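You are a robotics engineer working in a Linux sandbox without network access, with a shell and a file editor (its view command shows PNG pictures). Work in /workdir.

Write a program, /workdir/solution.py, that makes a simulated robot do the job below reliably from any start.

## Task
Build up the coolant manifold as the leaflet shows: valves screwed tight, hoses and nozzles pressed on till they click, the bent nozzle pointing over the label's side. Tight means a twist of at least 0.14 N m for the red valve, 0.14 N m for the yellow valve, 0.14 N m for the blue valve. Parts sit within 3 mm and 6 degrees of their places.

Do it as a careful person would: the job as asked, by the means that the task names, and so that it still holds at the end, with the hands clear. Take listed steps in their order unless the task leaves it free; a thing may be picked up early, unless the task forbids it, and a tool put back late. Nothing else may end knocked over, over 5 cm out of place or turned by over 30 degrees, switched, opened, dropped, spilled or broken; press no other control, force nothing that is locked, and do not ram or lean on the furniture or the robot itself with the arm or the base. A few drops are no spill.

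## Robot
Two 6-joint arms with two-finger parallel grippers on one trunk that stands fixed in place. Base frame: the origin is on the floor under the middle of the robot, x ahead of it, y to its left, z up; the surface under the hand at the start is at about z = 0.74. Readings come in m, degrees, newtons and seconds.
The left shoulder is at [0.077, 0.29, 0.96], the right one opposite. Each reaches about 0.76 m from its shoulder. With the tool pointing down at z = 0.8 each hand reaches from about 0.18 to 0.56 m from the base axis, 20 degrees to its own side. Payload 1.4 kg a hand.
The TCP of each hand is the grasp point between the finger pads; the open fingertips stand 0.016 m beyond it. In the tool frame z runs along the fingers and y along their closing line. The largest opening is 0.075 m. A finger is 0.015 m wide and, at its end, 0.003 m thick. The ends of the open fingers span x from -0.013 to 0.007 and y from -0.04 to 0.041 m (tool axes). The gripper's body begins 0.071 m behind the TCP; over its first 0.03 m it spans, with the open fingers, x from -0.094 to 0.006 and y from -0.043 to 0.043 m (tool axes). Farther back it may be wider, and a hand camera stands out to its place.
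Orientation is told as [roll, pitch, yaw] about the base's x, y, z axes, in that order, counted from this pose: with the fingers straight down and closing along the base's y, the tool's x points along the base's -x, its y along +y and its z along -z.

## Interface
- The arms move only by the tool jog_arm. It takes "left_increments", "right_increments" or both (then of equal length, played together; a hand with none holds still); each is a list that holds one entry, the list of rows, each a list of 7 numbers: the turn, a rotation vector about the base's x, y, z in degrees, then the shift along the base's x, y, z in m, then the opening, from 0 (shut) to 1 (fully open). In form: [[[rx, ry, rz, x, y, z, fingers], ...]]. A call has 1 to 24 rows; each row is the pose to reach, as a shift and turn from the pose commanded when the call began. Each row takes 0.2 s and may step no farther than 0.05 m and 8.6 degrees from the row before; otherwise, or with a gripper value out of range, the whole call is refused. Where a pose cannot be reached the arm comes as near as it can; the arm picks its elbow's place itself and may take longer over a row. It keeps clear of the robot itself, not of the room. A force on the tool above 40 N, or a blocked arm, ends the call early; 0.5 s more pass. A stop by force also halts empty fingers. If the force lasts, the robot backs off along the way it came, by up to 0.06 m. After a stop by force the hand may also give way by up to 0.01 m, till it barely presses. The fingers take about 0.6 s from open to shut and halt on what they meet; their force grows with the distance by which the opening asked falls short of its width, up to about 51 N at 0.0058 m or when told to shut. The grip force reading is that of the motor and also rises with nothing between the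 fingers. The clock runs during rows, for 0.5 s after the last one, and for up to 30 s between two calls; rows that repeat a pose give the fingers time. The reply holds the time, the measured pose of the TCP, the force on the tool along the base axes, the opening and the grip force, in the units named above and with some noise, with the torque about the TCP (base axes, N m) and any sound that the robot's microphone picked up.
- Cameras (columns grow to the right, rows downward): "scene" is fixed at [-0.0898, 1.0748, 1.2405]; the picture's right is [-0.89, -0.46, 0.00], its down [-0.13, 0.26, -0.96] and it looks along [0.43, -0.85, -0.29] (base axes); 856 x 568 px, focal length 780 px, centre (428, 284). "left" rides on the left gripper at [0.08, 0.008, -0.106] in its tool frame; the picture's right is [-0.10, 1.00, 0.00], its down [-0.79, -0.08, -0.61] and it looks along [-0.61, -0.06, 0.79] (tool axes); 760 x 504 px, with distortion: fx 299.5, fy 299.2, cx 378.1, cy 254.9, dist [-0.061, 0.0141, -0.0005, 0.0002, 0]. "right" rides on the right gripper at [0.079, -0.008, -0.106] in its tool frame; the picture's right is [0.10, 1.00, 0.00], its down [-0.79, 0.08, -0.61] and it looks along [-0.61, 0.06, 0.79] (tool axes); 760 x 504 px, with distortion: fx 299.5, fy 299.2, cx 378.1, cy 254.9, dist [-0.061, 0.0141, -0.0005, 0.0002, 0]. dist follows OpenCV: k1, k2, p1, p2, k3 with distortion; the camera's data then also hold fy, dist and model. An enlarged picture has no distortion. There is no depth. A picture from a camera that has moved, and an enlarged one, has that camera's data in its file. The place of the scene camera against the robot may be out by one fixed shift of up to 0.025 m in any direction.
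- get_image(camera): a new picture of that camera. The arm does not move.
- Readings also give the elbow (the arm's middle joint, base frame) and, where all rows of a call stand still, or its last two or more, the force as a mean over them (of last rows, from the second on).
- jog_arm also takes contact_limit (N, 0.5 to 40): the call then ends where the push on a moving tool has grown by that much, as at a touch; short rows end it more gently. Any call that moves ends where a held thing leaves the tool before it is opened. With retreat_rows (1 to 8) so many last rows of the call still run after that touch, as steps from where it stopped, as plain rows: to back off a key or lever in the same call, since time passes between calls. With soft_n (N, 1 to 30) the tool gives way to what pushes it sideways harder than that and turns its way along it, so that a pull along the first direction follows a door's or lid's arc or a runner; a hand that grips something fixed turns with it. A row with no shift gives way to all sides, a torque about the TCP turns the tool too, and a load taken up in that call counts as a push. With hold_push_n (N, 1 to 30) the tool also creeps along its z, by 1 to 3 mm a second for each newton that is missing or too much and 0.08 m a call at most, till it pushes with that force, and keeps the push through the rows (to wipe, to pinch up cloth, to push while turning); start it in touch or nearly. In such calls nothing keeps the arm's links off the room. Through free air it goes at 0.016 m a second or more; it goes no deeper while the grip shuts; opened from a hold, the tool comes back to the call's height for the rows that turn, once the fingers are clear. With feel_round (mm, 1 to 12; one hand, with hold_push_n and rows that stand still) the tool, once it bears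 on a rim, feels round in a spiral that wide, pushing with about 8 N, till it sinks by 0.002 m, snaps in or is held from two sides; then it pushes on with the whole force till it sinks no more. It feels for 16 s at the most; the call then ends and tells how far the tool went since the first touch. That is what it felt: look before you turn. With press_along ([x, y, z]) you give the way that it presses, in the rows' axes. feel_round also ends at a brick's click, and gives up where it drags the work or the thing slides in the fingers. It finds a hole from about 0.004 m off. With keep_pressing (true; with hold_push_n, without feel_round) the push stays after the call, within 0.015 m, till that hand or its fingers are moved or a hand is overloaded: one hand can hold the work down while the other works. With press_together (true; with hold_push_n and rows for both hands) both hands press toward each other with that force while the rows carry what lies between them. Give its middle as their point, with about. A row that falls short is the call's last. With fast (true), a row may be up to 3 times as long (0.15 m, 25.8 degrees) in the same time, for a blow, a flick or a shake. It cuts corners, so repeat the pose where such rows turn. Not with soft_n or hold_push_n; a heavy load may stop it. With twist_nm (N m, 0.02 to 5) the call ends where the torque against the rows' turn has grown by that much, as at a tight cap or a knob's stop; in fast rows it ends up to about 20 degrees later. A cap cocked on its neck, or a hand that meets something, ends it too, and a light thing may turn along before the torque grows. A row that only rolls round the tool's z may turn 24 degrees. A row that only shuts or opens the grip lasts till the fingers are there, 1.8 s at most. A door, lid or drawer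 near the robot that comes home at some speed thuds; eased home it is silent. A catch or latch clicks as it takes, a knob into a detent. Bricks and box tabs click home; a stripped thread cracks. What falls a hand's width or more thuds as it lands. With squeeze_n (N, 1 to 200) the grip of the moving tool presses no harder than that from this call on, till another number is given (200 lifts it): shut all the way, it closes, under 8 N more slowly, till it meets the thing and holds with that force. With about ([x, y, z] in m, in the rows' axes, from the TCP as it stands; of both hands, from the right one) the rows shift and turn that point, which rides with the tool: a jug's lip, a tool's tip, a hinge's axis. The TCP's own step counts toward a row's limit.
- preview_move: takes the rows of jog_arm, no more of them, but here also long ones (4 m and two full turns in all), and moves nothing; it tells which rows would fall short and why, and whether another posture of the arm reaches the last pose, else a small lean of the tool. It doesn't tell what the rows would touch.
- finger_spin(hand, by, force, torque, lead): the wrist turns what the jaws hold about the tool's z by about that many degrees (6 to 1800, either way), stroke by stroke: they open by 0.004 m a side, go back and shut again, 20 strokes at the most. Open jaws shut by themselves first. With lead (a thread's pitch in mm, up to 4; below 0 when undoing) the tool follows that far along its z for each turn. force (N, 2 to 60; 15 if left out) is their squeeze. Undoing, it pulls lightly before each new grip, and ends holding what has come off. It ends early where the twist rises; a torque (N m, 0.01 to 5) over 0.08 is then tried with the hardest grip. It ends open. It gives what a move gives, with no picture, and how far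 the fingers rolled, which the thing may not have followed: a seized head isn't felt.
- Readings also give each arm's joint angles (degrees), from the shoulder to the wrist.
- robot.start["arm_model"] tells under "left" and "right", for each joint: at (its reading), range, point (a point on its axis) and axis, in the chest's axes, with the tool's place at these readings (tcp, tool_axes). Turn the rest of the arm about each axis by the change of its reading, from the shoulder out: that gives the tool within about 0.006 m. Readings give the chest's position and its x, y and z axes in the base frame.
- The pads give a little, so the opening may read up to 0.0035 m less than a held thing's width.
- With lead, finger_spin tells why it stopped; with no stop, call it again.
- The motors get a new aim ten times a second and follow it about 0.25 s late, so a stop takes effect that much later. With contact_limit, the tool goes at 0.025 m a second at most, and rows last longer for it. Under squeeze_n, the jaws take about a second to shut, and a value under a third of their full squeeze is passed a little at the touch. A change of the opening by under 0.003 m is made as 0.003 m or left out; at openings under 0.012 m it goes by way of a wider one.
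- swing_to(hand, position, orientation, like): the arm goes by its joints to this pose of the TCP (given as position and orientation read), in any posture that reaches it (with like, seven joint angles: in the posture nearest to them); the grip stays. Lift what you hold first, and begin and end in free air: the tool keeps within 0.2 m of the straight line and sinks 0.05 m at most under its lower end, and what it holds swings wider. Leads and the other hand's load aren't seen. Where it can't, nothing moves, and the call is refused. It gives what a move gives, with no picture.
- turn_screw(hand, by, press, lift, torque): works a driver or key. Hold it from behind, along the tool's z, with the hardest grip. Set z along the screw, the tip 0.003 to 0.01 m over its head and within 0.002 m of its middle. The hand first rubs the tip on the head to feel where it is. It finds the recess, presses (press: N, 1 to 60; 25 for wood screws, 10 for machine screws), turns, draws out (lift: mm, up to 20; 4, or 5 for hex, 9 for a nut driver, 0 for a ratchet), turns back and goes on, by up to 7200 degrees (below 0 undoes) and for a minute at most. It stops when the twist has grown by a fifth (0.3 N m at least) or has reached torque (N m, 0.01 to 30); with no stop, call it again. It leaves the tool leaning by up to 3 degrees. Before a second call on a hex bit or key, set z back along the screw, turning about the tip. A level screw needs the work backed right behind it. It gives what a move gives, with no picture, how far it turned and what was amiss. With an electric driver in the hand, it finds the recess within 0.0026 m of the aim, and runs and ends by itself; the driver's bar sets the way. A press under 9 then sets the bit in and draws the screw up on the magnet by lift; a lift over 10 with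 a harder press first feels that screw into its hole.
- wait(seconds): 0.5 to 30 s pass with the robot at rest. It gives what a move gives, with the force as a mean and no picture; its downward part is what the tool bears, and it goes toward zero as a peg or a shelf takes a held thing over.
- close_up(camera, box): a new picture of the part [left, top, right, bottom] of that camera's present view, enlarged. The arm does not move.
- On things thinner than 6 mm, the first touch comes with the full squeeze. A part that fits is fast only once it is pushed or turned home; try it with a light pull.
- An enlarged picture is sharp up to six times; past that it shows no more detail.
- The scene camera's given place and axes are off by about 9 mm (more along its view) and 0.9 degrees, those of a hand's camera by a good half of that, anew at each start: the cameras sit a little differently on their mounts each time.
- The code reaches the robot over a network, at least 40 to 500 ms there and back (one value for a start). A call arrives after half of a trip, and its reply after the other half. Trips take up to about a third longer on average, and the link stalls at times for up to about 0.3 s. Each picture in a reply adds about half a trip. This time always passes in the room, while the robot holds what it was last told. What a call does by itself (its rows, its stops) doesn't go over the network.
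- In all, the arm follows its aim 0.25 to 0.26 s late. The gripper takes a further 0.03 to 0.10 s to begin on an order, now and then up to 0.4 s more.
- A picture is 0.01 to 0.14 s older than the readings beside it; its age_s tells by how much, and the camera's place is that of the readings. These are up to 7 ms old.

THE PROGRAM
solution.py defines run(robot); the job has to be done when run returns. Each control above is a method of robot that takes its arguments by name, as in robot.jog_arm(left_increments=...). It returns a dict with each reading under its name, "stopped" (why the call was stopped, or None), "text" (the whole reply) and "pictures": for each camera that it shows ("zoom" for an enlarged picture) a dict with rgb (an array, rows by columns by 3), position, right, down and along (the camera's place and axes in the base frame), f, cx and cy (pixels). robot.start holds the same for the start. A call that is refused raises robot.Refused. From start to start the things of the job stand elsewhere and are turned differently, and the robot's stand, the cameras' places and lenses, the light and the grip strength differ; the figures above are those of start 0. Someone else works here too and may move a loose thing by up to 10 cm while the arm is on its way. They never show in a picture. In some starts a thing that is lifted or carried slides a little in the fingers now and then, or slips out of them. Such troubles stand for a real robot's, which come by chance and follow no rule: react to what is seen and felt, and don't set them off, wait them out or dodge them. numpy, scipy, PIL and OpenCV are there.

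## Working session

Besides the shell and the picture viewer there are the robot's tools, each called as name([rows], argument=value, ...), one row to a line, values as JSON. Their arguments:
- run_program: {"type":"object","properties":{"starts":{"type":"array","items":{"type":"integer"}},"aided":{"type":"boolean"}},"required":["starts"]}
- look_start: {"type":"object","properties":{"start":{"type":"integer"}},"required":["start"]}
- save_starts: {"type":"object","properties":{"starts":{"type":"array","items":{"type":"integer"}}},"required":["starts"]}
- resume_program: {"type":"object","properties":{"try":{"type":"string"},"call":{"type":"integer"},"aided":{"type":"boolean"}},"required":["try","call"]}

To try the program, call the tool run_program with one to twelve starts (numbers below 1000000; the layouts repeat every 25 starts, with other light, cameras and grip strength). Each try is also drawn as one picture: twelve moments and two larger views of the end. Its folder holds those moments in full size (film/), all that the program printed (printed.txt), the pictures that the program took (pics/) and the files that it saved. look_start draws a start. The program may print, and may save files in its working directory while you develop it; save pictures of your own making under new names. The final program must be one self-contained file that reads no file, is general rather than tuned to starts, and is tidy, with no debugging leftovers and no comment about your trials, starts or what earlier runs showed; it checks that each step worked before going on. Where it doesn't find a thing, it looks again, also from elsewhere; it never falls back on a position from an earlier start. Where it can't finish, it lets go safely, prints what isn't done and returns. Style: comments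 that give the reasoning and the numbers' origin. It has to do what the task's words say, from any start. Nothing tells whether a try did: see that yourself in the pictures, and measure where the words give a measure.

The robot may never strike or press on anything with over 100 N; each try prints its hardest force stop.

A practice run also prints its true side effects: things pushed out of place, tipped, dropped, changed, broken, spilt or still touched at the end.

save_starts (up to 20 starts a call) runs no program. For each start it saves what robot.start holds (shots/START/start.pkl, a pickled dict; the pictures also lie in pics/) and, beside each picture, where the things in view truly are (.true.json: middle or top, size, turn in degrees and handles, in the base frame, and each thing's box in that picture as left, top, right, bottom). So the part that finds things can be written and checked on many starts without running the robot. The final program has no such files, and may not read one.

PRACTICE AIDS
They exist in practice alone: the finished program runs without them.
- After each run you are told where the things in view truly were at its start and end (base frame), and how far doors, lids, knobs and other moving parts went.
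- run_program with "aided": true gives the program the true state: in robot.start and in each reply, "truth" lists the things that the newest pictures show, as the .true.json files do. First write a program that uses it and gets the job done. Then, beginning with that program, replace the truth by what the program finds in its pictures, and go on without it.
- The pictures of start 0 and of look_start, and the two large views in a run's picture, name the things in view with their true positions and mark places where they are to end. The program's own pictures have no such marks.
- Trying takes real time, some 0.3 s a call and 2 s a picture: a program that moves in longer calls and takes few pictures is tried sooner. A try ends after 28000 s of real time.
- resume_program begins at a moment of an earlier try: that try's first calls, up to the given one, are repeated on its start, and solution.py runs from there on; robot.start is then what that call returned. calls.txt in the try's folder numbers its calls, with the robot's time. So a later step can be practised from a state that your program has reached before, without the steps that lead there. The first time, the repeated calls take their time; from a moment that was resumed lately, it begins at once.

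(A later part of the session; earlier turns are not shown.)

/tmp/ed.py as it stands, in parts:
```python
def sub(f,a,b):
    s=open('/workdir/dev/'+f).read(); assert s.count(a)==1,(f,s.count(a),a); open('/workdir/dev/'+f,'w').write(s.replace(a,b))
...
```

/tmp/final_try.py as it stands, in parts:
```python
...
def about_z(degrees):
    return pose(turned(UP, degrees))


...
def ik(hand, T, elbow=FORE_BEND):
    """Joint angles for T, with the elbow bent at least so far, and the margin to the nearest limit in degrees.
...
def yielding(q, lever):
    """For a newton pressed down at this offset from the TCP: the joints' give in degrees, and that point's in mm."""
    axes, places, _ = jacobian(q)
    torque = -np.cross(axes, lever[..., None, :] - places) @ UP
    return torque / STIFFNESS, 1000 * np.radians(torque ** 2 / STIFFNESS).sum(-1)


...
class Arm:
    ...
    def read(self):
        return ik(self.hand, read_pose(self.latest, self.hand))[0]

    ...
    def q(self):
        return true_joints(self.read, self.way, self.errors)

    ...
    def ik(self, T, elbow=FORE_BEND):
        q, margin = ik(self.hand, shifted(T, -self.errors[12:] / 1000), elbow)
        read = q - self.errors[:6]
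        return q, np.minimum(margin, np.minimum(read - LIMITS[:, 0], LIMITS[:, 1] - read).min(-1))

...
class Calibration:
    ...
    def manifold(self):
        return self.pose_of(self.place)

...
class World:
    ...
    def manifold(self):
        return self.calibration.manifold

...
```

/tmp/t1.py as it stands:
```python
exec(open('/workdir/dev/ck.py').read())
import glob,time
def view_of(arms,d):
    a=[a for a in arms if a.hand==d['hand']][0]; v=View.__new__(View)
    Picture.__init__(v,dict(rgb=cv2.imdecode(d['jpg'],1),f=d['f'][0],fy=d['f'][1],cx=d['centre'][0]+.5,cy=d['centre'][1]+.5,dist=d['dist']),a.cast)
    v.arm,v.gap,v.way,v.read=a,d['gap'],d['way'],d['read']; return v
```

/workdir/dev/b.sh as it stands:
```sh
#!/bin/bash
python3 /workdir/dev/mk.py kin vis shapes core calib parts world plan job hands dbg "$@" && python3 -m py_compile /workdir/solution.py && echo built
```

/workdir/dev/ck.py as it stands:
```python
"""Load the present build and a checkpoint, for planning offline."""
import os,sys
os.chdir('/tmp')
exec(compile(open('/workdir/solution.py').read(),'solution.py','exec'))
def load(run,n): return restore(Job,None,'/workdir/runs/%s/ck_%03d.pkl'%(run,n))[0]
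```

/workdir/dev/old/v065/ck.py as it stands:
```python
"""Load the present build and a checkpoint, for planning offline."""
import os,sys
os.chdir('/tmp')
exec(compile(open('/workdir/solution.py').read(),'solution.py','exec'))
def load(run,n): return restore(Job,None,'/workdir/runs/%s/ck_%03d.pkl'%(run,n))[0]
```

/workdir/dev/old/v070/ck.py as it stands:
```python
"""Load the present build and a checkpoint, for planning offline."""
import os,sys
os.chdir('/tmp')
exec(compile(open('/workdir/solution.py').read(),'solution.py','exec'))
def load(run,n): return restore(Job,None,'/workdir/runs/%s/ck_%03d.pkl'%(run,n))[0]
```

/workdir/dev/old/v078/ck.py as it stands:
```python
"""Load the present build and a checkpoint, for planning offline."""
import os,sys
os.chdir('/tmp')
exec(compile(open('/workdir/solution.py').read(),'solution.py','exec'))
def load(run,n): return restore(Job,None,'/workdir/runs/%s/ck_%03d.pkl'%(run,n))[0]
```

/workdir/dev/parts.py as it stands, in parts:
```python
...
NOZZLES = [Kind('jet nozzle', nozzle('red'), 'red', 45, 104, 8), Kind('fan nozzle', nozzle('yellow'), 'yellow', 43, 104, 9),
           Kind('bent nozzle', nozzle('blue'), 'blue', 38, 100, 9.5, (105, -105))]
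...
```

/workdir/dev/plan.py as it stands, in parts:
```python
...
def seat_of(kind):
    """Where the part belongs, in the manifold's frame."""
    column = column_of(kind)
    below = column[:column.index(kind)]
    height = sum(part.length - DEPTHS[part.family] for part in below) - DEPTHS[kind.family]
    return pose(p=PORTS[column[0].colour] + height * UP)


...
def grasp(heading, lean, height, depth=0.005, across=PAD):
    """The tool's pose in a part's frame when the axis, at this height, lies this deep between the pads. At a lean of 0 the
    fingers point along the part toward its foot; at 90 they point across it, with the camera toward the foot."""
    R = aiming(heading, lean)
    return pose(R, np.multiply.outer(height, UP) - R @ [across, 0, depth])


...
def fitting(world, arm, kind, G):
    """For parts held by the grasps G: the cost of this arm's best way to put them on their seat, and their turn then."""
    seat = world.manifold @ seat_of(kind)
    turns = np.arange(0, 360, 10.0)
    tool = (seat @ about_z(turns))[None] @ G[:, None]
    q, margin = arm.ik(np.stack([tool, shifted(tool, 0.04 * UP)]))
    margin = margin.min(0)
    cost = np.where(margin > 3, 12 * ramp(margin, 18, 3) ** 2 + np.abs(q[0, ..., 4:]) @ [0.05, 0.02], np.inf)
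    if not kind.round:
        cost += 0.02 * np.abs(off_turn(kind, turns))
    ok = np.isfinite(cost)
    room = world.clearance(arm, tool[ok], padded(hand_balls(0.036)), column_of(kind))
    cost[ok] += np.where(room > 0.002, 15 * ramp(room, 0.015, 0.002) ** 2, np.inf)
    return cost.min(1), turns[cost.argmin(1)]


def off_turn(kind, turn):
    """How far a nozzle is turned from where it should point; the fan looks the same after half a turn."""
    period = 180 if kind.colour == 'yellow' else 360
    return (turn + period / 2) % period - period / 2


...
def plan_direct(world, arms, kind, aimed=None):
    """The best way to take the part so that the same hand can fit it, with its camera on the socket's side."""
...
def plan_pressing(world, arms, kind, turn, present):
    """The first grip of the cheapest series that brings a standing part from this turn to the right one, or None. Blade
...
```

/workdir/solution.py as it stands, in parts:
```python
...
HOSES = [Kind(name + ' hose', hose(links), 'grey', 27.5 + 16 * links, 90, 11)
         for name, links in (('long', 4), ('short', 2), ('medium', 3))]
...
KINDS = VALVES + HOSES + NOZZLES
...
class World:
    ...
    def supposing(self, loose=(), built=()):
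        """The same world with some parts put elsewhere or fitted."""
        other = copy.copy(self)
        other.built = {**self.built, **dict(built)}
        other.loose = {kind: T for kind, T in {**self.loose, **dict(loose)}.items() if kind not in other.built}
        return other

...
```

```bash
cd /workdir/runs; cut -c1-150 079_start1216/out.txt | head -30; cat > /tmp/t16.py <<'EOF'
exec(open('/tmp/t1.py').read())
import re
for run in ('078_start1216','078_start1202','077_start1101','078_start1215','077_start1122','077_start1100'):
    cks=sorted(int(re.findall(r'ck_(\d+)',f)[0]) for f in glob.glob('/workdir/runs/%s/ck_*.pkl'%run))
    J=load(run,cks[-1]); w=J.world; kind=NOZZLES[1]
    for lean in (70,80):
        arm=J.arms[1]; G=grasp(0,np.array([lean*1.0]),0.0085); turns=np.arange(0,51,10.0)
        tool=(w.manifold@seat_of(kind)@about_z(turns))@G[0]; q,m=arm.ik(tool)
        per,give=yielding(q,np.zeros((len(q),3)))
        print(run,np.round(w.manifold[:2,3],2),lean,'q5',q[:,4].round(),'q6',q[:,5].round(),'margin',m.round(),'give',give.round(1))
EOF
python3 /tmp/t16.py; grep -h -A30 "put fan" 07[2578]*/out.txt | grep -E "put fan|gauge|STOP" | awk '/put fan/{printf "\n%s %s", $(NF-1), $NF; g=0} /STOP/{printf " STOP"} /gauge/{if(!g)printf " -> %s", $NF; g=1}'
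```

```text
[0 0s] resume 1019.1 /workdir/runs/078_start1216/ck_541.pkl
[541 1019s] above fan nozzle right 60.0 -30.0 25.0 (np.float64(25.0), np.float64(25.0))
[544 1026s]   seat 0.95 [ 0.7  1.3  1.2 -0.1  0.1  0.1]
[544 1026s] gauge [0.97 0.83 1.  ] [-0.6  0.4  0.1] [0.  0.1 0. ] tilt 1.2 turn 41.0
[548 1031s]   seat 0.9 [-0.   1.3 -0.6  0.1 -0.  -0. ]
[548 1031s] gauge [0.82 0.45 1.  ] [-0.5  0.1 -0.1] [-0.1 -0.1 -0. ] tilt 1.9 turn 41.0
[552 1037s]   shut 0.0211 turn 55.0 [0.38 0.21 0.47]
[556 1042s]   seat 0.92 [ 0.6  1.2 -0.  -0.1 -0.1 -0. ]
[556 1042s] gauge [0.91 0.35 1.  ] [-0.  -0.1  0. ] [ 0.  -0.1  0.1] tilt 1.2 turn 96.1
[556 1042s] above fan nozzle right 30.0 -10.0 75.0 (np.float64(-25.0), np.float64(90.0))
[559 1048s]   seat 0.86 [ 0.3  0.6  1.5 -0.  -0.  -0.2]
[559 1048s] gauge [0.89 0.41 1.  ] [-1.1  0.2  0.9] [-0.   0.1  0.2] tilt 0.6 turn 94.5
[563 1053s]   seat 0.92 [ 0.7 -1.4  0.6 -0.  -0.  -0. ]
[563 1053s] gauge [0.62 0.38 1.  ] [-0.6  0.1  0.2] [-0.  0.  0.] tilt 0.8 turn 94.2
[567 1058s]   shut 0.0207 turn 85.8 [ 0.38 -0.28  1.77]
[571 1064s]   seat 0.84 [-0.   2.  -0.8  0.1  0.1 -0.1]
[571 1064s] gauge [0.68 0.47 1.  ] [-0.2 -0.4 -0.1] [-0.1  0.  -0.3] tilt 0.4 turn 177.8
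[572 1066s] next bent nozzle 8.7 15
[574 1071s] sight bent nozzle True [0.85 0.99 1.  ] [ 1.9 -2.1  2.2] tilt 100 z 751.9
[574 1071s] pick bent nozzle right cost 8.9 gap 0.036 slant 12 lean 80 skew 0 q [ -7.  56.  80.  61.  16. -72.]
[575 1073s]   down [-1.   0.4  0.3]  [-1.8 -0.5  0.4]
[576 1074s]   down [ 2.2 -0.1  0.6]  [0.6 0.4 1.4]
[578 1077s]   down [ 0.7 -0.4 -0.9]  [0.6 0.2 1.1]
[579 1078s]   bears [ 0.8  1.2 -4.9] [0.6 1.  0.6]
[584 1083s]   shut 0.0211 0.022 [ 0.8  2.  -5.2] [-0.3  0.6  2.8]
[586 1085s] held bent nozzle 0.99 [-0.5  1.5  0.   1.8  1.1 -0.1] gap 0.0211
[586 1085s] put bent nozzle [1.94] [270.]
[587 1089s] STOP stopped in row 15 (right hand): the held thing left the tool; the commanded pose is now the measured one [ 18.  16. 122. -26.   5. -1
[587 1089s] TROUBLE the bent nozzle is not in the fingers
[600 1107s] found bent nozzle [ 320.74 -452.53  748.97] [-223.69 -286.77 -191.28] [  0.94   0.95 287.29] tilt 99
078_start1216 [ 0.52 -0.03] 70 q5 [ 38.  26.  13.   0. -13. -25.] q6 [ 16.  10.   5.   0.  -5. -10.] margin [50. 50. 46. 45. 46. 50.] give [8.  8.7 9.3 9.5 9.3 8.8]
078_start1216 [ 0.52 -0.03] 80 q5 [ 41.  28.  14.   0. -14. -27.] q6 [ 9.  5.  3.  0. -2. -5.] margin [34. 29. 26. 25. 26. 28.] give [ 8.2  9.2  9.9 10.1  9.9  9.2]
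078_start1202 [0.53 0.02] 70 q5 [ 42.  31.  19.   6.  -6. -19.] q6 [19. 13.  7.  2. -2. -7.] margin [44. 55. 50. 48. 48. 50.] give [8.1 8.9 9.5 9.9 9.9 9.5]
078_start1202 [0.53 0.02] 80 q5 [ 46.  34.  21.   7.  -7. -20.] q6 [11.  7.  4.  1. -1. -4.] margin [40. 34. 30. 28. 28. 30.] give [ 8.2  9.2 10.1 10.5 10.5 10.1]
077_start1101 [ 0.52 -0.08] 70 q5 [ 33.  20.   7.  -6. -19. -31.] q6 [ 14.   8.   3.  -2.  -7. -13.] margin [50. 45. 42. 42. 44. 49.] give [7.9 8.6 9.  9.1 8.7 8. ]
077_start1101 [ 0.52 -0.08] 80 q5 [ 36.  22.   8.  -6. -20. -34.] q6 [ 7.  4.  1. -1. -4. -7.] margin [27. 23. 21. 21. 23. 27.] give [8.2 9.1 9.6 9.7 9.2 8.3]
078_start1215 [ 0.48 -0.03] 70 q5 [ 41.  29.  17.   3. -10. -23.] q6 [19. 12.  6.  1. -4. -9.] margin [47. 46. 41. 40. 40. 43.] give [7.1 7.9 8.5 8.8 8.7 8.3]
078_start1215 [ 0.48 -0.03] 80 q5 [ 45.  32.  18.   4. -11. -25.] q6 [10.  6.  3.  1. -2. -5.] margin [29. 23. 20. 18. 19. 21.] give [7.2 8.2 9.  9.4 9.3 8.7]
077_start1122 [0.46 0.06] 70 q5 [51. 41. 29. 17.  4. -9.] q6 [27. 18. 12.  6.  2. -3.] margin [37. 47. 47. 43. 41. 41.] give [7.  7.8 8.6 9.2 9.5 9.5]
077_start1122 [0.46 0.06] 80 q5 [ 57.  45.  32.  18.   4. -10.] q6 [16. 10.  6.  3.  1. -2.] margin [31. 31. 25. 22. 20. 21.] give [ 6.9  7.9  8.9  9.8 10.2 10.1]
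077_start1100 [0.45 0.07] 70 q5 [53. 43. 32. 19.  7. -6.] q6 [29. 20. 13.  7.  2. -2.] margin [32. 43. 45. 40. 38. 38.] give [6.9 7.6 8.4 9.1 9.5 9.5]
077_start1100 [0.45 0.07] 80 q5 [59. 47. 34. 21.  7. -7.] q6 [17. 11.  7.  4.  1. -1.] margin [27. 29. 23. 19. 17. 17.] give [ 6.8  7.8  8.8  9.7 10.2 10.2]

[0.63] [20.] -> 16.5
[1.42] [40.] -> 40.1
[1.19] [30.] STOP -> 29.1
[1.06] [30.] -> 27.5
[0.84] [40.] -> 40.5
[4.06] [330.] -> -30.9
[0.75] [30.] -> 26.9
[0.69] [30.] -> 27.6
[1.41] [30.] -> 29.8
[1.33] [10.] -> 9.1
[1.64] [30.] STOP STOP STOP STOP STOP STOP STOP
[0.77] [30.] -> 30.0
[0.9] [20.] -> 19.2
[2.03] [20.] -> 20.1
[0.84] [40.] -> 40.4
[0.85] [40.] -> 38.9
[1.28] [20.] -> 18.4
[1.6] [30.] STOP -> 29.4
[1.04] [30.] STOP -> 14.2
[1.42] [40.] -> 39.4
[1.12] [30.] -> 30.8
[3.44] [350.] -> -9.9
[1.26] [40.] -> 38.6
[0.89] [40.] -> 41.1
[1.96] [20.] -> 18.6
[1.7] [20.] -> 18.0
```

```bash
cd /workdir/dev; cat > /tmp/e3.py <<'EOF'
exec(open('/tmp/ed.py').read())
sub('plan.py','''        cost += 0.02 * np.abs(off_turn(kind, turns))
''','''        # A fan that is fitted over 25 degrees off may bar, with its blade, every grip that could turn it straight back.
        off = np.abs(off_turn(kind, turns))
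        cost += 0.02 * off + 1.5 * (off > 25) * (kind is NOZZLES[1])
''')
EOF
python3 /tmp/e3.py; ./b.sh y2; cat > /tmp/t17.py <<'EOF'
exec(open('/tmp/t1.py').read())
J=load('078_start1216',517); c=plan_direct(J.world,J.arms,NOZZLES[1]); print(c.cost, fitting(J.world,J.arms[1],NOZZLES[1],grasp(0,np.array([80.0]),0.0085)))
for kind in (HOSES[0],NOZZLES[0],NOZZLES[2]):
    w=J.world.supposing(); w.built={k:seat_of(k) for k in KINDS if KINDS.index(k)<KINDS.index(kind)}; w.placed={kind:seat_of(kind)}
    for turn in (0,77): p=plan_pressing(w,J.arms,kind,turn,J.arms[0]); print(kind.name,turn,p[0].hand,p[1:])
EOF
python3 /tmp/t17.py; python3 final.py; mkdir -p old/v080; cp *.py old/v080/; cp /workdir/solution.py old/v080/solution_final.py
```

```text
built
7.396568884428184 (array([1.17]), array([20.]))
long hose 0 left (np.float64(20.0), np.float64(-30.0), np.float64(-30.0), (np.float64(-30.0), np.float64(-30.0)))
long hose 77 left (np.float64(20.0), np.float64(-30.0), np.float64(-30.0), (np.float64(-30.0), np.float64(-30.0)))
jet nozzle 0 left (np.float64(25.0), np.float64(-30.0), np.float64(-30.0), (np.float64(-30.0), np.float64(-30.0)))
jet nozzle 77 left (np.float64(25.0), np.float64(-30.0), np.float64(-30.0), (np.float64(-30.0), np.float64(-30.0)))
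bent nozzle 0 right (np.float64(20.0), np.float64(10.0), np.float64(10.0), (np.float64(-40.0), np.float64(85.0)))
bent nozzle 77 right (np.float64(20.0), np.float64(65.0), np.float64(-10.0), (np.float64(-40.0), np.float64(85.0)))
2766 lines 150079 bytes
undefined set()
```

run_program(starts=[1300,1303,1306,1309,1312,1316,1319,1322])

```text
start 1300: the program ran to its end; ended at 1652 s after 812 calls; force stops 0; side effects: none; picture: runs/080_start1300/film.png
truly, at the start (base frame, m): red valve middle [0.535, 0.257, 0.753], turned -179.0 degrees; long jointed hose middle [0.586, -0.301, 0.798], turned -105.0 degrees; jet nozzle middle [0.587, 0.022, 0.748], turned -7.0 degrees; yellow valve middle [0.597, 0.369, 0.753], turned -52.0 degrees; short jointed hose middle [0.407, -0.34, 0.751], turned -60.0 degrees; fan nozzle middle [0.288, -0.252, 0.749], turned -90.0 degrees; blue valve middle [0.565, 0.169, 0.753], turned 63.0 degrees; medium jointed hose middle [0.43, -0.017, 0.751], turned -55.0 degrees; bent nozzle middle [0.586, -0.052, 0.749], turned 165.0 degrees; scrap tray middle [0.46, 0.56, 0.754], turned -90.0 degrees; valve block middle [0.47, 0.33, 0.748], turned -90.0 degrees; cone head middle [0.44, 0.72, 0.784], turned -90.0 degrees; hose board middle [0.602, -0.243, 0.751], turned -105.0 degrees; rusty bearing middle [0.54, 0.73, 0.746], turned -90.0 degrees
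truly, at the end (base frame, m): red valve middle [0.48, 0.145, 0.804], turned 105.0 degrees; long jointed hose middle [0.48, 0.145, 0.868], turned 28.0 degrees; jet nozzle middle [0.48, 0.146, 0.924], turned -116.0 degrees; yellow valve middle [0.48, 0.07, 0.804], turned 143.0 degrees; short jointed hose middle [0.48, 0.07, 0.852], turned -6.0 degrees; fan nozzle middle [0.48, 0.07, 0.891], turned 91.0 degrees; blue valve middle [0.48, -0.005, 0.804], turned -143.0 degrees; medium jointed hose middle [0.48, -0.005, 0.86], turned 5.0 degrees; bent nozzle middle [0.474, -0.005, 0.905], turned -90.0 degrees; scrap tray middle [0.46, 0.56, 0.754], turned -90.0 degrees; valve block middle [0.47, 0.33, 0.748], turned -90.0 degrees; cone head middle [0.44, 0.72, 0.784], turned -90.0 degrees; hose board middle [0.604, -0.243, 0.751], turned -104.0 degrees
Trying again: the blue valve is not in the fingers.
Trying again: the short hose is not in the fingers.
Trying again: the medium hose is not where it was.
Trying again: the bent nozzle is not where it was.
Trying again: the bent nozzle is not in the fingers.
Trying again: the fingers missed the bent nozzle.
Trying again: the bent nozzle is not where it was.
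Trying again: the bent nozzle sits oddly in the fingers.
All nine parts are fitted and checked.

start 1303: the program ran to its end; ended at 531 s after 284 calls; force stops 0; side effects: coolant valve1 on the floor; picture: runs/080_start1303/film.png
truly, at the start (base frame, m): red valve middle [0.386, 0.175, 0.753], turned 60.0 degrees; long jointed hose middle [0.593, -0.269, 0.798], turned -65.0 degrees; jet nozzle middle [0.573, -0.078, 0.748], turned 150.0 degrees; yellow valve middle [0.329, 0.341, 0.753], turned -130.0 degrees; short jointed hose middle [0.426, -0.325, 0.751], turned 59.0 degrees; fan nozzle middle [0.545, 0.035, 0.749], turned -101.0 degrees; blue valve middle [0.541, 0.398, 0.753], turned -77.0 degrees; medium jointed hose middle [0.413, -0.005, 0.751], turned -130.0 degrees; bent nozzle middle [0.34, 0.089, 0.749], turned 79.0 degrees; valve block middle [0.47, 0.33, 0.748], turned -90.0 degrees; hose board middle [0.567, -0.215, 0.751], turned -65.0 degrees
truly, at the end (base frame, m): red valve middle [0.48, 0.145, 0.804], turned -171.0 degrees; long jointed hose middle [0.593, -0.269, 0.798], turned -65.0 degrees; jet nozzle middle [0.428, -0.166, 0.748], turned 83.0 degrees; yellow valve middle [-0.079, 0.628, 0.013], turned -59.0 degrees; short jointed hose middle [0.426, -0.325, 0.751], turned 59.0 degrees; fan nozzle middle [0.337, -0.08, 0.749], turned 137.0 degrees; blue valve middle [0.541, 0.398, 0.753], turned -77.0 degrees; medium jointed hose middle [0.413, -0.005, 0.751], turned -130.0 degrees; bent nozzle middle [0.34, 0.089, 0.749], turned 79.0 degrees; scrap tray middle [0.46, 0.56, 0.754], turned -90.0 degrees; valve block middle [0.47, 0.33, 0.748], turned -90.0 degrees
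Trying again: the fan nozzle is not in the fingers.
Trying again: the yellow valve is not in the fingers.
Trying again: the yellow valve is nowhere to be seen.
Trying again: the yellow valve is nowhere to be seen.
Trying again: the yellow valve is nowhere to be seen.
The work ends early: the yellow valve could not be fitted.
Not done: the yellow valve, the blue valve, the long hose, the short hose, the medium hose, the jet nozzle, the fan nozzle, the bent nozzle.

start 1306: the program ran to its end; ended at 1402 s after 705 calls; force stops 0; side effects: none; picture: runs/080_start1306/film.png
truly, at the start (base frame, m): red valve middle [0.54, 0.26, 0.753], turned -166.0 degrees; long jointed hose middle [0.527, -0.283, 0.798], turned -95.0 degrees; jet nozzle middle [0.614, -0.023, 0.748], turned -141.0 degrees; yellow valve middle [0.389, -0.044, 0.753], turned 142.0 degrees; short jointed hose middle [0.424, -0.338, 0.751], turned 25.0 degrees; fan nozzle middle [0.636, -0.191, 0.749], turned -39.0 degrees; blue valve middle [0.335, 0.366, 0.753], turned 140.0 degrees; medium jointed hose middle [0.387, -0.204, 0.751], turned -18.0 degrees; bent nozzle middle [0.553, 0.032, 0.749], turned 30.0 degrees; valve block middle [0.47, 0.28, 0.748], turned -90.0 degrees; hose board middle [0.531, -0.223, 0.751], turned -95.0 degrees
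truly, at the end (base frame, m): red valve middle [0.48, 0.095, 0.804], turned -104.0 degrees; long jointed hose middle [0.48, 0.095, 0.868], turned -115.0 degrees; jet nozzle middle [0.48, 0.095, 0.924], turned -154.0 degrees; yellow valve middle [0.48, 0.02, 0.804], turned 93.0 degrees; short jointed hose middle [0.48, 0.02, 0.852], turned 26.0 degrees; fan nozzle middle [0.48, 0.02, 0.891], turned 90.0 degrees; blue valve middle [0.48, -0.055, 0.804], turned 154.0 degrees; medium jointed hose middle [0.48, -0.055, 0.86], turned -152.0 degrees; bent nozzle middle [0.474, -0.055, 0.905], turned -90.0 degrees; scrap tray middle [0.46, 0.51, 0.754], turned -90.0 degrees; valve block middle [0.47, 0.28, 0.748], turned -90.0 degrees; rusty bearing middle [0.54, 0.68, 0.746], turned -90.0 degrees; hose board middle [0.53, -0.223, 0.751], turned -95.0 degrees
Trying again: the bent nozzle is not in the fingers.
Trying again: the red valve is not in the fingers.
Trying again: the red valve is not in the fingers.
Trying again: the short hose is not in the fingers.
All nine parts are fitted and checked.

start 1309: the program ran to its end; ended at 1210 s after 666 calls; force stops 0; side effects: none; picture: runs/080_start1309/film.png
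truly, at the start (base frame, m): red valve middle [0.478, 0.078, 0.753], turned -71.0 degrees; long jointed hose middle [0.53, -0.396, 0.798], turned -114.0 degrees; jet nozzle middle [0.724, -0.26, 0.748], turned -74.0 degrees; yellow valve middle [0.586, 0.274, 0.753], turned 109.0 degrees; short jointed hose middle [0.427, -0.203, 0.751], turned 128.0 degrees; fan nozzle middle [0.608, -0.177, 0.749], turned 36.0 degrees; blue valve middle [0.448, -0.034, 0.753], turned -167.0 degrees; medium jointed hose middle [0.469, -0.131, 0.751], turned -174.0 degrees; bent nozzle middle [0.417, -0.116, 0.749], turned -104.0 degrees; hose board middle [0.555, -0.341, 0.751], turned -114.0 degrees; valve block middle [0.52, 0.23, 0.748], turned -90.0 degrees
truly, at the end (base frame, m): red valve middle [0.53, 0.045, 0.804], turned 114.0 degrees; long jointed hose middle [0.53, 0.045, 0.868], turned 4.0 degrees; jet nozzle middle [0.53, 0.045, 0.924], turned -3.0 degrees; yellow valve middle [0.53, -0.03, 0.804], turned 50.0 degrees; short jointed hose middle [0.53, -0.03, 0.852], turned -161.0 degrees; fan nozzle middle [0.53, -0.03, 0.891], turned -90.0 degrees; blue valve middle [0.53, -0.105, 0.804], turned -151.0 degrees; medium jointed hose middle [0.53, -0.105, 0.86], turned -79.0 degrees; bent nozzle middle [0.525, -0.106, 0.905], turned -90.0 degrees; scrap tray middle [0.51, 0.46, 0.754], turned -90.0 degrees; cone head middle [0.49, 0.62, 0.784], turned -90.0 degrees; hose board middle [0.555, -0.341, 0.751], turned -114.0 degrees; valve block middle [0.52, 0.23, 0.748], turned -90.0 degrees; rusty bearing middle [0.59, 0.63, 0.746], turned -90.0 degrees
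Trying again: the yellow valve is not in the fingers.
Trying again: the fan nozzle is not in the fingers.
All nine parts are fitted and checked.

start 1312: the program ran to its end; ended at 1367 s after 694 calls; force stops 0; side effects: none; picture: runs/080_start1312/film.png
truly, at the start (base frame, m): red valve middle [0.327, 0.057, 0.753], turned -28.0 degrees; long jointed hose middle [0.58, -0.36, 0.798], turned -90.0 degrees; jet nozzle middle [0.679, -0.255, 0.748], turned -26.0 degrees; yellow valve middle [0.608, 0.297, 0.753], turned 22.0 degrees; short jointed hose middle [0.444, 0.045, 0.751], turned 90.0 degrees; fan nozzle middle [0.511, -0.466, 0.749], turned 3.0 degrees; blue valve middle [0.589, 0.126, 0.753], turned 175.0 degrees; medium jointed hose middle [0.571, -0.016, 0.751], turned 13.0 degrees; bent nozzle middle [0.407, -0.148, 0.749], turned 178.0 degrees; valve block middle [0.47, 0.23, 0.748], turned -90.0 degrees; scrap tray middle [0.46, 0.46, 0.754], turned -90.0 degrees; hose board middle [0.58, -0.3, 0.751], turned -90.0 degrees
truly, at the end (base frame, m): red valve middle [0.48, 0.045, 0.804], turned 103.0 degrees; long jointed hose middle [0.48, 0.045, 0.868], turned -1.0 degrees; jet nozzle middle [0.48, 0.045, 0.924], turned -136.0 degrees; yellow valve middle [0.48, -0.03, 0.804], turned 89.0 degrees; short jointed hose middle [0.48, -0.03, 0.852], turned 175.0 degrees; fan nozzle middle [0.48, -0.03, 0.891], turned 91.0 degrees; blue valve middle [0.48, -0.105, 0.804], turned 134.0 degrees; medium jointed hose middle [0.48, -0.105, 0.86], turned -139.0 degrees; bent nozzle middle [0.475, -0.105, 0.905], turned -90.0 degrees; scrap tray middle [0.46, 0.46, 0.754], turned -90.0 degrees; cone head middle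 [0.44, 0.62, 0.784], turned -90.0 degrees; valve block middle [0.47, 0.23, 0.748], turned -90.0 degrees; rusty bearing middle [0.54, 0.63, 0.746], turned -90.0 degrees; hose board middle [0.579, -0.3, 0.751], turned -90.0 degrees
Trying again: the bent nozzle is harder to take than it seemed.
All nine parts are fitted and checked.

start 1316: the program ran to its end; ended at 1318 s after 604 calls; force stops 0; side effects: none; picture: runs/080_start1316/film.png
truly, at the start (base frame, m): red valve middle [0.602, 0.193, 0.753], turned -12.0 degrees; long jointed hose middle [0.585, -0.388, 0.798], turned -63.0 degrees; jet nozzle middle [0.28, -0.21, 0.748], turned -166.0 degrees; yellow valve middle [0.591, 0.286, 0.753], turned -22.0 degrees; short jointed hose middle [0.41, -0.182, 0.751], turned -65.0 degrees; fan nozzle middle [0.59, -0.165, 0.749], turned -53.0 degrees; blue valve middle [0.38, 0.101, 0.753], turned 119.0 degrees; medium jointed hose middle [0.723, -0.359, 0.751], turned 43.0 degrees; bent nozzle middle [0.42, -0.42, 0.749], turned 117.0 degrees; scrap tray middle [0.51, 0.46, 0.754], turned -90.0 degrees; cone head middle [0.49, 0.62, 0.784], turned -90.0 degrees; valve block middle [0.52, 0.23, 0.748], turned -90.0 degrees; rusty bearing middle [0.59, 0.63, 0.746], turned -90.0 degrees; hose board middle [0.558, -0.335, 0.751], turned -63.0 degrees
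truly, at the end (base frame, m): red valve middle [0.53, 0.045, 0.804], turned 173.0 degrees; long jointed hose middle [0.53, 0.045, 0.868], turned -33.0 degrees; jet nozzle middle [0.53, 0.045, 0.924], turned -158.0 degrees; yellow valve middle [0.53, -0.03, 0.804], turned 117.0 degrees; short jointed hose middle [0.53, -0.03, 0.852], turned -144.0 degrees; fan nozzle middle [0.53, -0.03, 0.891], turned 91.0 degrees; blue valve middle [0.53, -0.105, 0.804], turned -176.0 degrees; medium jointed hose middle [0.53, -0.105, 0.86], turned -174.0 degrees; bent nozzle middle [0.525, -0.105, 0.905], turned -91.0 degrees; scrap tray middle [0.51, 0.46, 0.754], turned -90.0 degrees; cone head middle [0.49, 0.62, 0.784], turned -90.0 degrees; hose board middle [0.557, -0.335, 0.751], turned -63.0 degrees; valve block middle [0.52, 0.23, 0.748], turned -90.0 degrees; rusty bearing middle [0.59, 0.63, 0.746], turned -90.0 degrees
All nine parts are fitted and checked.

start 1319: the program ran to its end; ended at 1601 s after 779 calls; force stops 0; side effects: none; picture: runs/080_start1319/film.png
truly, at the start (base frame, m): red valve middle [0.399, 0.092, 0.753], turned 107.0 degrees; long jointed hose middle [0.569, -0.377, 0.798], turned -99.0 degrees; jet nozzle middle [0.349, -0.137, 0.748], turned 15.0 degrees; yellow valve middle [0.599, -0.178, 0.753], turned -59.0 degrees; short jointed hose middle [0.465, -0.008, 0.751], turned 113.0 degrees; fan nozzle middle [0.806, -0.253, 0.749], turned -65.0 degrees; blue valve middle [0.543, 0.31, 0.755], turned 77.0 degrees; medium jointed hose middle [0.702, -0.279, 0.751], turned 26.0 degrees; bent nozzle middle [0.375, -0.414, 0.749], turned 109.0 degrees; scrap tray middle [0.51, 0.46, 0.754], turned -90.0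 degrees; cone head middle [0.49, 0.62, 0.784], turned -90.0 degrees; valve block middle [0.532, 0.201, 0.748], turned -101.0 degrees; hose board middle [0.579, -0.317, 0.751], turned -99.0 degrees; rusty bearing middle [0.59, 0.63, 0.746], turned -90.0 degrees
truly, at the end (base frame, m): red valve middle [0.53, 0.045, 0.804], turned -128.0 degrees; jet nozzle middle [0.53, 0.045, 0.925], turned -131.0 degrees; yellow valve middle [0.53, -0.03, 0.804], turned -139.0 degrees; short jointed hose middle [0.53, -0.03, 0.852], turned -149.0 degrees; fan nozzle middle [0.53, -0.03, 0.891], turned -90.0 degrees; blue valve middle [0.53, -0.105, 0.804], turned 164.0 degrees; medium jointed hose middle [0.53, -0.105, 0.86], turned -36.0 degrees; bent nozzle middle [0.525, -0.105, 0.905], turned -89.0 degrees; scrap tray middle [0.51, 0.46, 0.754], turned -90.0 degrees; cone head middle [0.49, 0.62, 0.784], turned -90.0 degrees; hose board middle [0.577, -0.316, 0.751], turned -100.0 degrees; valve block middle [0.532, 0.201, 0.748], turned -101.0 degrees; rusty bearing middle [0.59, 0.63, 0.746], turned -90.0 degrees
Trying again: the yellow valve is not in the fingers.
Trying again: the medium hose is not in the fingers.
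Trying again: the fan nozzle is not in the fingers.
Trying again: the bent nozzle sits oddly in the fingers.
All nine parts are fitted and checked.

start 1322: the program ran to its end; ended at 1297 s after 647 calls; force stops 0; side effects: none; picture: runs/080_start1322/film.png
truly, at the start (base frame, m): red valve middle [0.571, 0.153, 0.753], turned -175.0 degrees; long jointed hose middle [0.656, -0.282, 0.798], turned -55.0 degrees; jet nozzle middle [0.411, -0.187, 0.748], turned -60.0 degrees; yellow valve middle [0.359, -0.027, 0.753], turned -153.0 degrees; short jointed hose middle [0.376, 0.056, 0.751], turned -115.0 degrees; fan nozzle middle [0.431, 0.076, 0.75], turned 57.0 degrees; blue valve middle [0.57, 0.268, 0.753], turned 87.0 degrees; medium jointed hose middle [0.526, 0.005, 0.751], turned -102.0 degrees; bent nozzle middle [0.386, 0.182, 0.749], turned 29.0 degrees; valve block middle [0.47, 0.33, 0.748], turned -90.0 degrees; scrap tray middle [0.46, 0.56, 0.754], turned -90.0 degrees; hose board middle [0.621, -0.233, 0.751], turned -55.0 degrees
truly, at the end (base frame, m): red valve middle [0.48, 0.145, 0.804], turned 171.0 degrees; long jointed hose middle [0.48, 0.145, 0.868], turned -14.0 degrees; yellow valve middle [0.48, 0.07, 0.804], turned -164.0 degrees; short jointed hose middle [0.48, 0.07, 0.852], turned 146.0 degrees; fan nozzle middle [0.48, 0.07, 0.891], turned 90.0 degrees; blue valve middle [0.48, -0.005, 0.804], turned -153.0 degrees; medium jointed hose middle [0.48, -0.005, 0.86], turned 113.0 degrees; bent nozzle middle [0.475, -0.005, 0.905], turned -91.0 degrees; valve block middle [0.47, 0.33, 0.748], turned -90.0 degrees
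All nine parts are fitted and checked.
```

```bash
cd /workdir/runs/080_start1303; ls; ls pics | wc -l; sed -n 150,225p calls.txt | tr '\n' ';'; cat printed.txt; ls pics | tail -75 | head -40 | tr '\n' ' '
```

```text
calls.txt
film
film.png
pics
printed.txt
solution.py
154
150 291.1 s jog_arm;151 297.1 s jog_arm;152 299.7 s jog_arm;153 300.6 s jog_arm;154 306.0 s jog_arm;155 308.0 s jog_arm;156 314.2 s jog_arm;157 316.8 s jog_arm;158 317.8 s jog_arm;159 323.1 s jog_arm;160 325.1 s jog_arm;161 331.3 s jog_arm;162 333.8 s jog_arm;163 334.8 s jog_arm;164 340.2 s jog_arm;165 342.2 s jog_arm;166 348.3 s jog_arm;167 350.9 s jog_arm;168 351.8 s jog_arm;169 357.2 s jog_arm;170 359.3 s jog_arm;171 362.3 s jog_arm;172 364.1 s jog_arm;173 365.8 s jog_arm;174 367.6 s jog_arm;175 369.5 s jog_arm;176 371.3 s jog_arm;177 372.5 s jog_arm;178 373.4 s jog_arm;179 378.0 s jog_arm;180 378.1 s close_up;181 380.0 s jog_arm;182 385.6 s jog_arm;183 387.0 s jog_arm;184 387.1 s close_up;185 388.8 s jog_arm;186 390.0 s jog_arm;187 391.4 s jog_arm;188 392.5 s jog_arm;189 393.9 s jog_arm;190 396.1 s jog_arm;191 396.1 s close_up;192 399.9 s jog_arm;193 400.7 s swing_to;194 404.5 s jog_arm;195 404.6 s get_image;196 407.1 s jog_arm;197 407.9 s swing_to;198 409.2 s jog_arm;199 409.3 s get_image;200 413.0 s jog_arm;201 413.8 s swing_to;202 415.1 s jog_arm;203 415.2 s get_image;204 417.4 s jog_arm;205 417.5 s get_image;206 420.7 s jog_arm;207 421.5 s swing_to;208 422.9 s jog_arm;209 422.9 s get_image;210 425.4 s jog_arm;211 425.6 s get_image;212 429.1 s jog_arm;213 429.9 s swing_to;214 433.0 s jog_arm;215 433.1 s get_image;216 435.1 s jog_arm;217 435.2 s get_image;218 437.2 s jog_arm;219 437.2 s get_image;220 441.0 s jog_arm;221 441.0 s get_image;222 443.5 s jog_arm;223 443.5 s get_image;224 445.5 s jog_arm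;225 445.5 s get_image;Trying again: the fan nozzle is not in the fingers.
Trying again: the yellow valve is not in the fingers.
Trying again: the yellow valve is nowhere to be seen.
Trying again: the yellow valve is nowhere to be seen.
Trying again: the yellow valve is nowhere to be seen.
The work ends early: the yellow valve could not be fitted.
Not done: the yellow valve, the blue valve, the long hose, the short hose, the medium hose, the jet nozzle, the fan nozzle, the bent nozzle.
217_zoom.png 224_zoom.json 224_zoom.png 228_left.json 228_left.png 233_left.json 233_left.png 237_left.json 237_left.png 239_left.json 239_left.png 243_left.json 243_left.png 245_left.json 245_left.png 250_right.json 250_right.png 252_right.json 252_right.png 254_right.json 254_right.png 256_right.json 256_right.png 258_right.json 258_right.png 260_right.json 260_right.png 263_left.json 263_left.png 266_left.json 266_left.png 268_left.json 268_left.png 270_left.json 270_left.png 272_left.json 272_left.png 274_left.json 274_left.png 277_right.json 
```

View /workdir/runs/080_start1303/film.png

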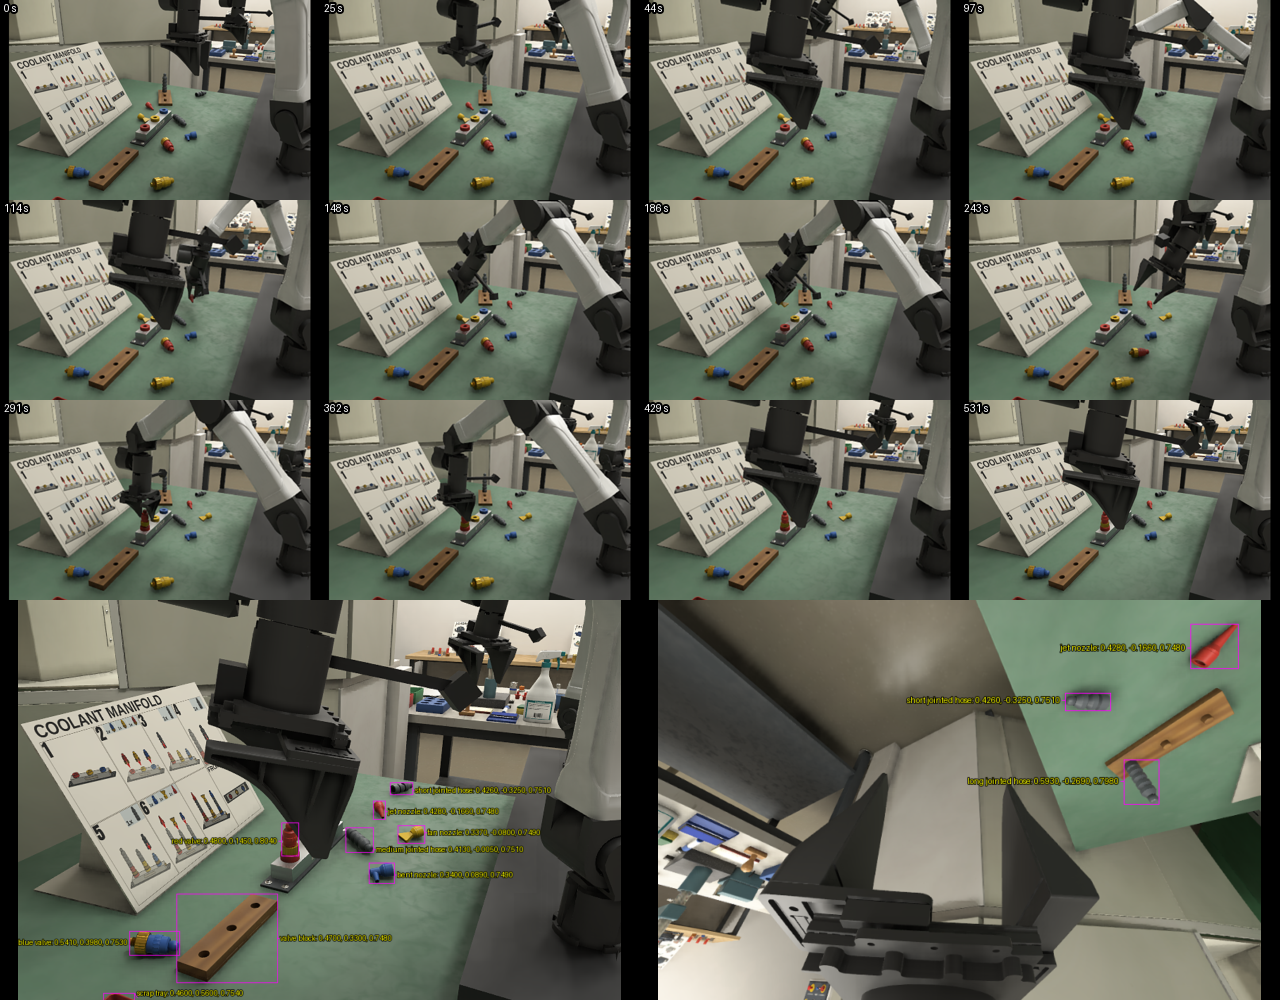

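```bash
cd /workdir/dev; sed -n '/^class World/,$p' world.py; sed -n '/def follow/,/def line/p' core.py
```

```text
class World:
    """Where everything is. A part is loose (with its pose in the base frame), placed on its seat but not yet done, or built
    (both with their pose in the manifold's frame). blocked holds the tool poses that an arm could not get to."""

    def __init__(self, calibration):
        self.calibration, self.clutter = calibration, Clutter()
        self.loose, self.placed, self.built, self.blocked = {}, {}, {}, []

    @property
    def manifold(self):
        return self.calibration.manifold

    def supposing(self, loose=(), built=()):
        """The same world with some parts put elsewhere or fitted."""
        other = copy.copy(self)
        other.built = {**self.built, **dict(built)}
        other.loose = {kind: T for kind, T in {**self.loose, **dict(loose)}.items() if kind not in other.built}
        return other

    def fixed_body(self):
        """The manifold with all that is built on it."""
        return MANIFOLD + [piece for kind, T in self.built.items() for piece in placed(kind.body, T)]

    def solids(self, without=()):
        M = self.manifold
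        things = [(kind, M @ T) for kind, T in {**self.built, **self.placed}.items()] + list(self.loose.items())
        return ([STAND] + [(M @ frame, half, radius) for frame, half, radius in MANIFOLD_SOLIDS]
                + [piece for kind, T in things if kind not in without for piece in solids_of(kind, T)])

    def distance(self, P, without=()):
        """From points to the nearest thing on the bench, but for these kinds of part; it is true up to 0.08 m."""
        nearest = np.minimum(self.clutter.distance(P), 0.11)
        flat, out = P.reshape(-1, 3), nearest.reshape(-1)
        for piece in self.solids(without):
            reach = np.abs(piece[0][:3, :3]) @ (piece[1] + [piece[2], piece[2], 0]) + 0.08
            close = np.nonzero((np.abs(flat - piece[0][:3, 3]) < reach).all(1))[0]
            out[close] = np.minimum(out[close], distance_to([piece], flat[close]))
        return nearest

    def clearance(self, arm, T, balls, without=(), floor=True):
        """The least room round the wrist and these balls of the hand, for each tool pose."""
        wrist, radii = wrist_balls(arm.hand, T)
        P = np.concatenate([apply(T, balls[:, :3]), wrist], -2)
        nearest = self.distance(P, without)
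        return ((np.minimum(nearest, P[..., 2] - TABLE) if floor else nearest) - np.r_[balls[:, 3], radii]).min(-1)

    def rise(self, arm, q, balls):
        """Joint angles straight up from q, every 20 mm, till the hand has 40 mm of room. Nothing on the bench overhangs, so
        this is the safe way out from among things, and in. A far-stretched arm draws in as it rises."""
        T = arm.fk(q)
        Q = np.array([q] + [arm.joints(shifted(T, up * UP), elbow=min(q[2], 45)) for up in np.arange(0.02, 0.25, 0.02)])
        return list(Q[:np.minimum(self.clearance(arm, arm.fk(Q), balls), 0.04).argmax() + 1])

    def spare(self, arm, route, balls):
        """How much more room a route has than it needs: 35 mm, as a fast arm cuts corners, but less near its ends."""
        T = arm.fk(subdivide(arm.hand, route, 0.015, 6))
        room = self.clearance(arm, T, balls)
        gone = np.r_[0, np.cumsum(norm(np.diff(T[:, :3, 3], axis=0), axis=1))]
        needed = np.minimum(0.035, np.minimum(0.7 * room[0] + 0.25 * gone, 0.7 * room[-1] + 0.25 * (gone[-1] - gone)))
        return (room - needed)[1:-1].min(initial=1.0)

    def route(self, arm, goal, balls):
        """Joint waypoints to the goal: straight there if that is short and free, else up, across by the lowest free way,
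        and down. The arm trails by a quarter of a second, so it stands for two rows before it goes down."""
        if near(arm.tool, arm.fk(goal), 0.06, 45) and self.spare(arm, [arm.q, goal], balls) >= 0:
            return [goal]
        up, down = self.rise(arm, arm.q, balls), self.rise(arm, goal, balls)[::-1]
        # The ways across: level, with the shoulder ever more raised, and at last by way of a high, drawn-in posture.
        a, b, lift, high = up[-1], down[0], np.array([0, -1.0, 0, 0, 0, 0]), np.array([0, -10, 95, 20, 0, 0])
        ways = [[]] + [[(a + b) / 2 + angle * lift] for angle in (8, 16, 26)]
        ways += [[a + first * lift, b + last * lift]
                 for first, last in ((8, 8), (4, 18), (18, 4), (18, 18), (30, 30), (45, 45))]
        ways += [[high + keep * (a - high), high + keep * (b - high)]
                 for keep in ([1, 0, 0, 0, 1, 1], [1, 0, 0, 1, 1, 1], [1, 0.5, 0.5, 0.5, 1, 1])]
        best = -np.inf, []
        for way in ways:
            best = max(best, (self.spare(arm, [a, *way, b], balls), way), key=lambda entry: entry[0])
            if best[0] >= 0:
                break
        return up[1:] + best[1] + [b] * 2 * (len(down) > 1) + down
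    def follow(self, qs, **options):
        """Take the true joints through these angles; each command leads by the friction that it has to overcome."""
        self.anchor()
        start, read, way = self.q, self.read, self.way
        at, lead, commands = start, self.command - read, []
        for q in qs:
            moves = np.abs(q - at) > 0.03
            wanted = np.where(moves, np.sign(q - at), way)
            middle, band = self.friction(q)
            # A joint that goes on a short way keeps the lead that it has, which is surer than the model's.
            anew = moves & ((wanted * way < 0.6) | (np.abs(q - start) > 3) | (np.abs(lead - middle) > 2 * band))
            lead, at, way = np.where(anew, middle + wanted * band, lead), np.where(moves, q, at), wanted
            commands.append(at - (true_joints(at - self.errors[:6], way, self.errors) - at + self.errors[:6]) + lead)
        done = self.play(commands, **options)
        # The lead with which the joints have come to rest mends the model of their friction, by 15 % each time.
        miss = self.command - self.read - middle - way * band
        if done and self.anchored and options.get('hold') and np.abs(miss).max() < 1.2:
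            miss = miss * (moves & (np.abs(at - start) > 1))
            self.bias = self.bias + 0.15 * miss
            self.band = np.clip(self.band + 0.15 * way * miss, 0.4 * BAND, 1.8 * BAND)
        return done

    def line(self, T, step=0.02, **options):
```

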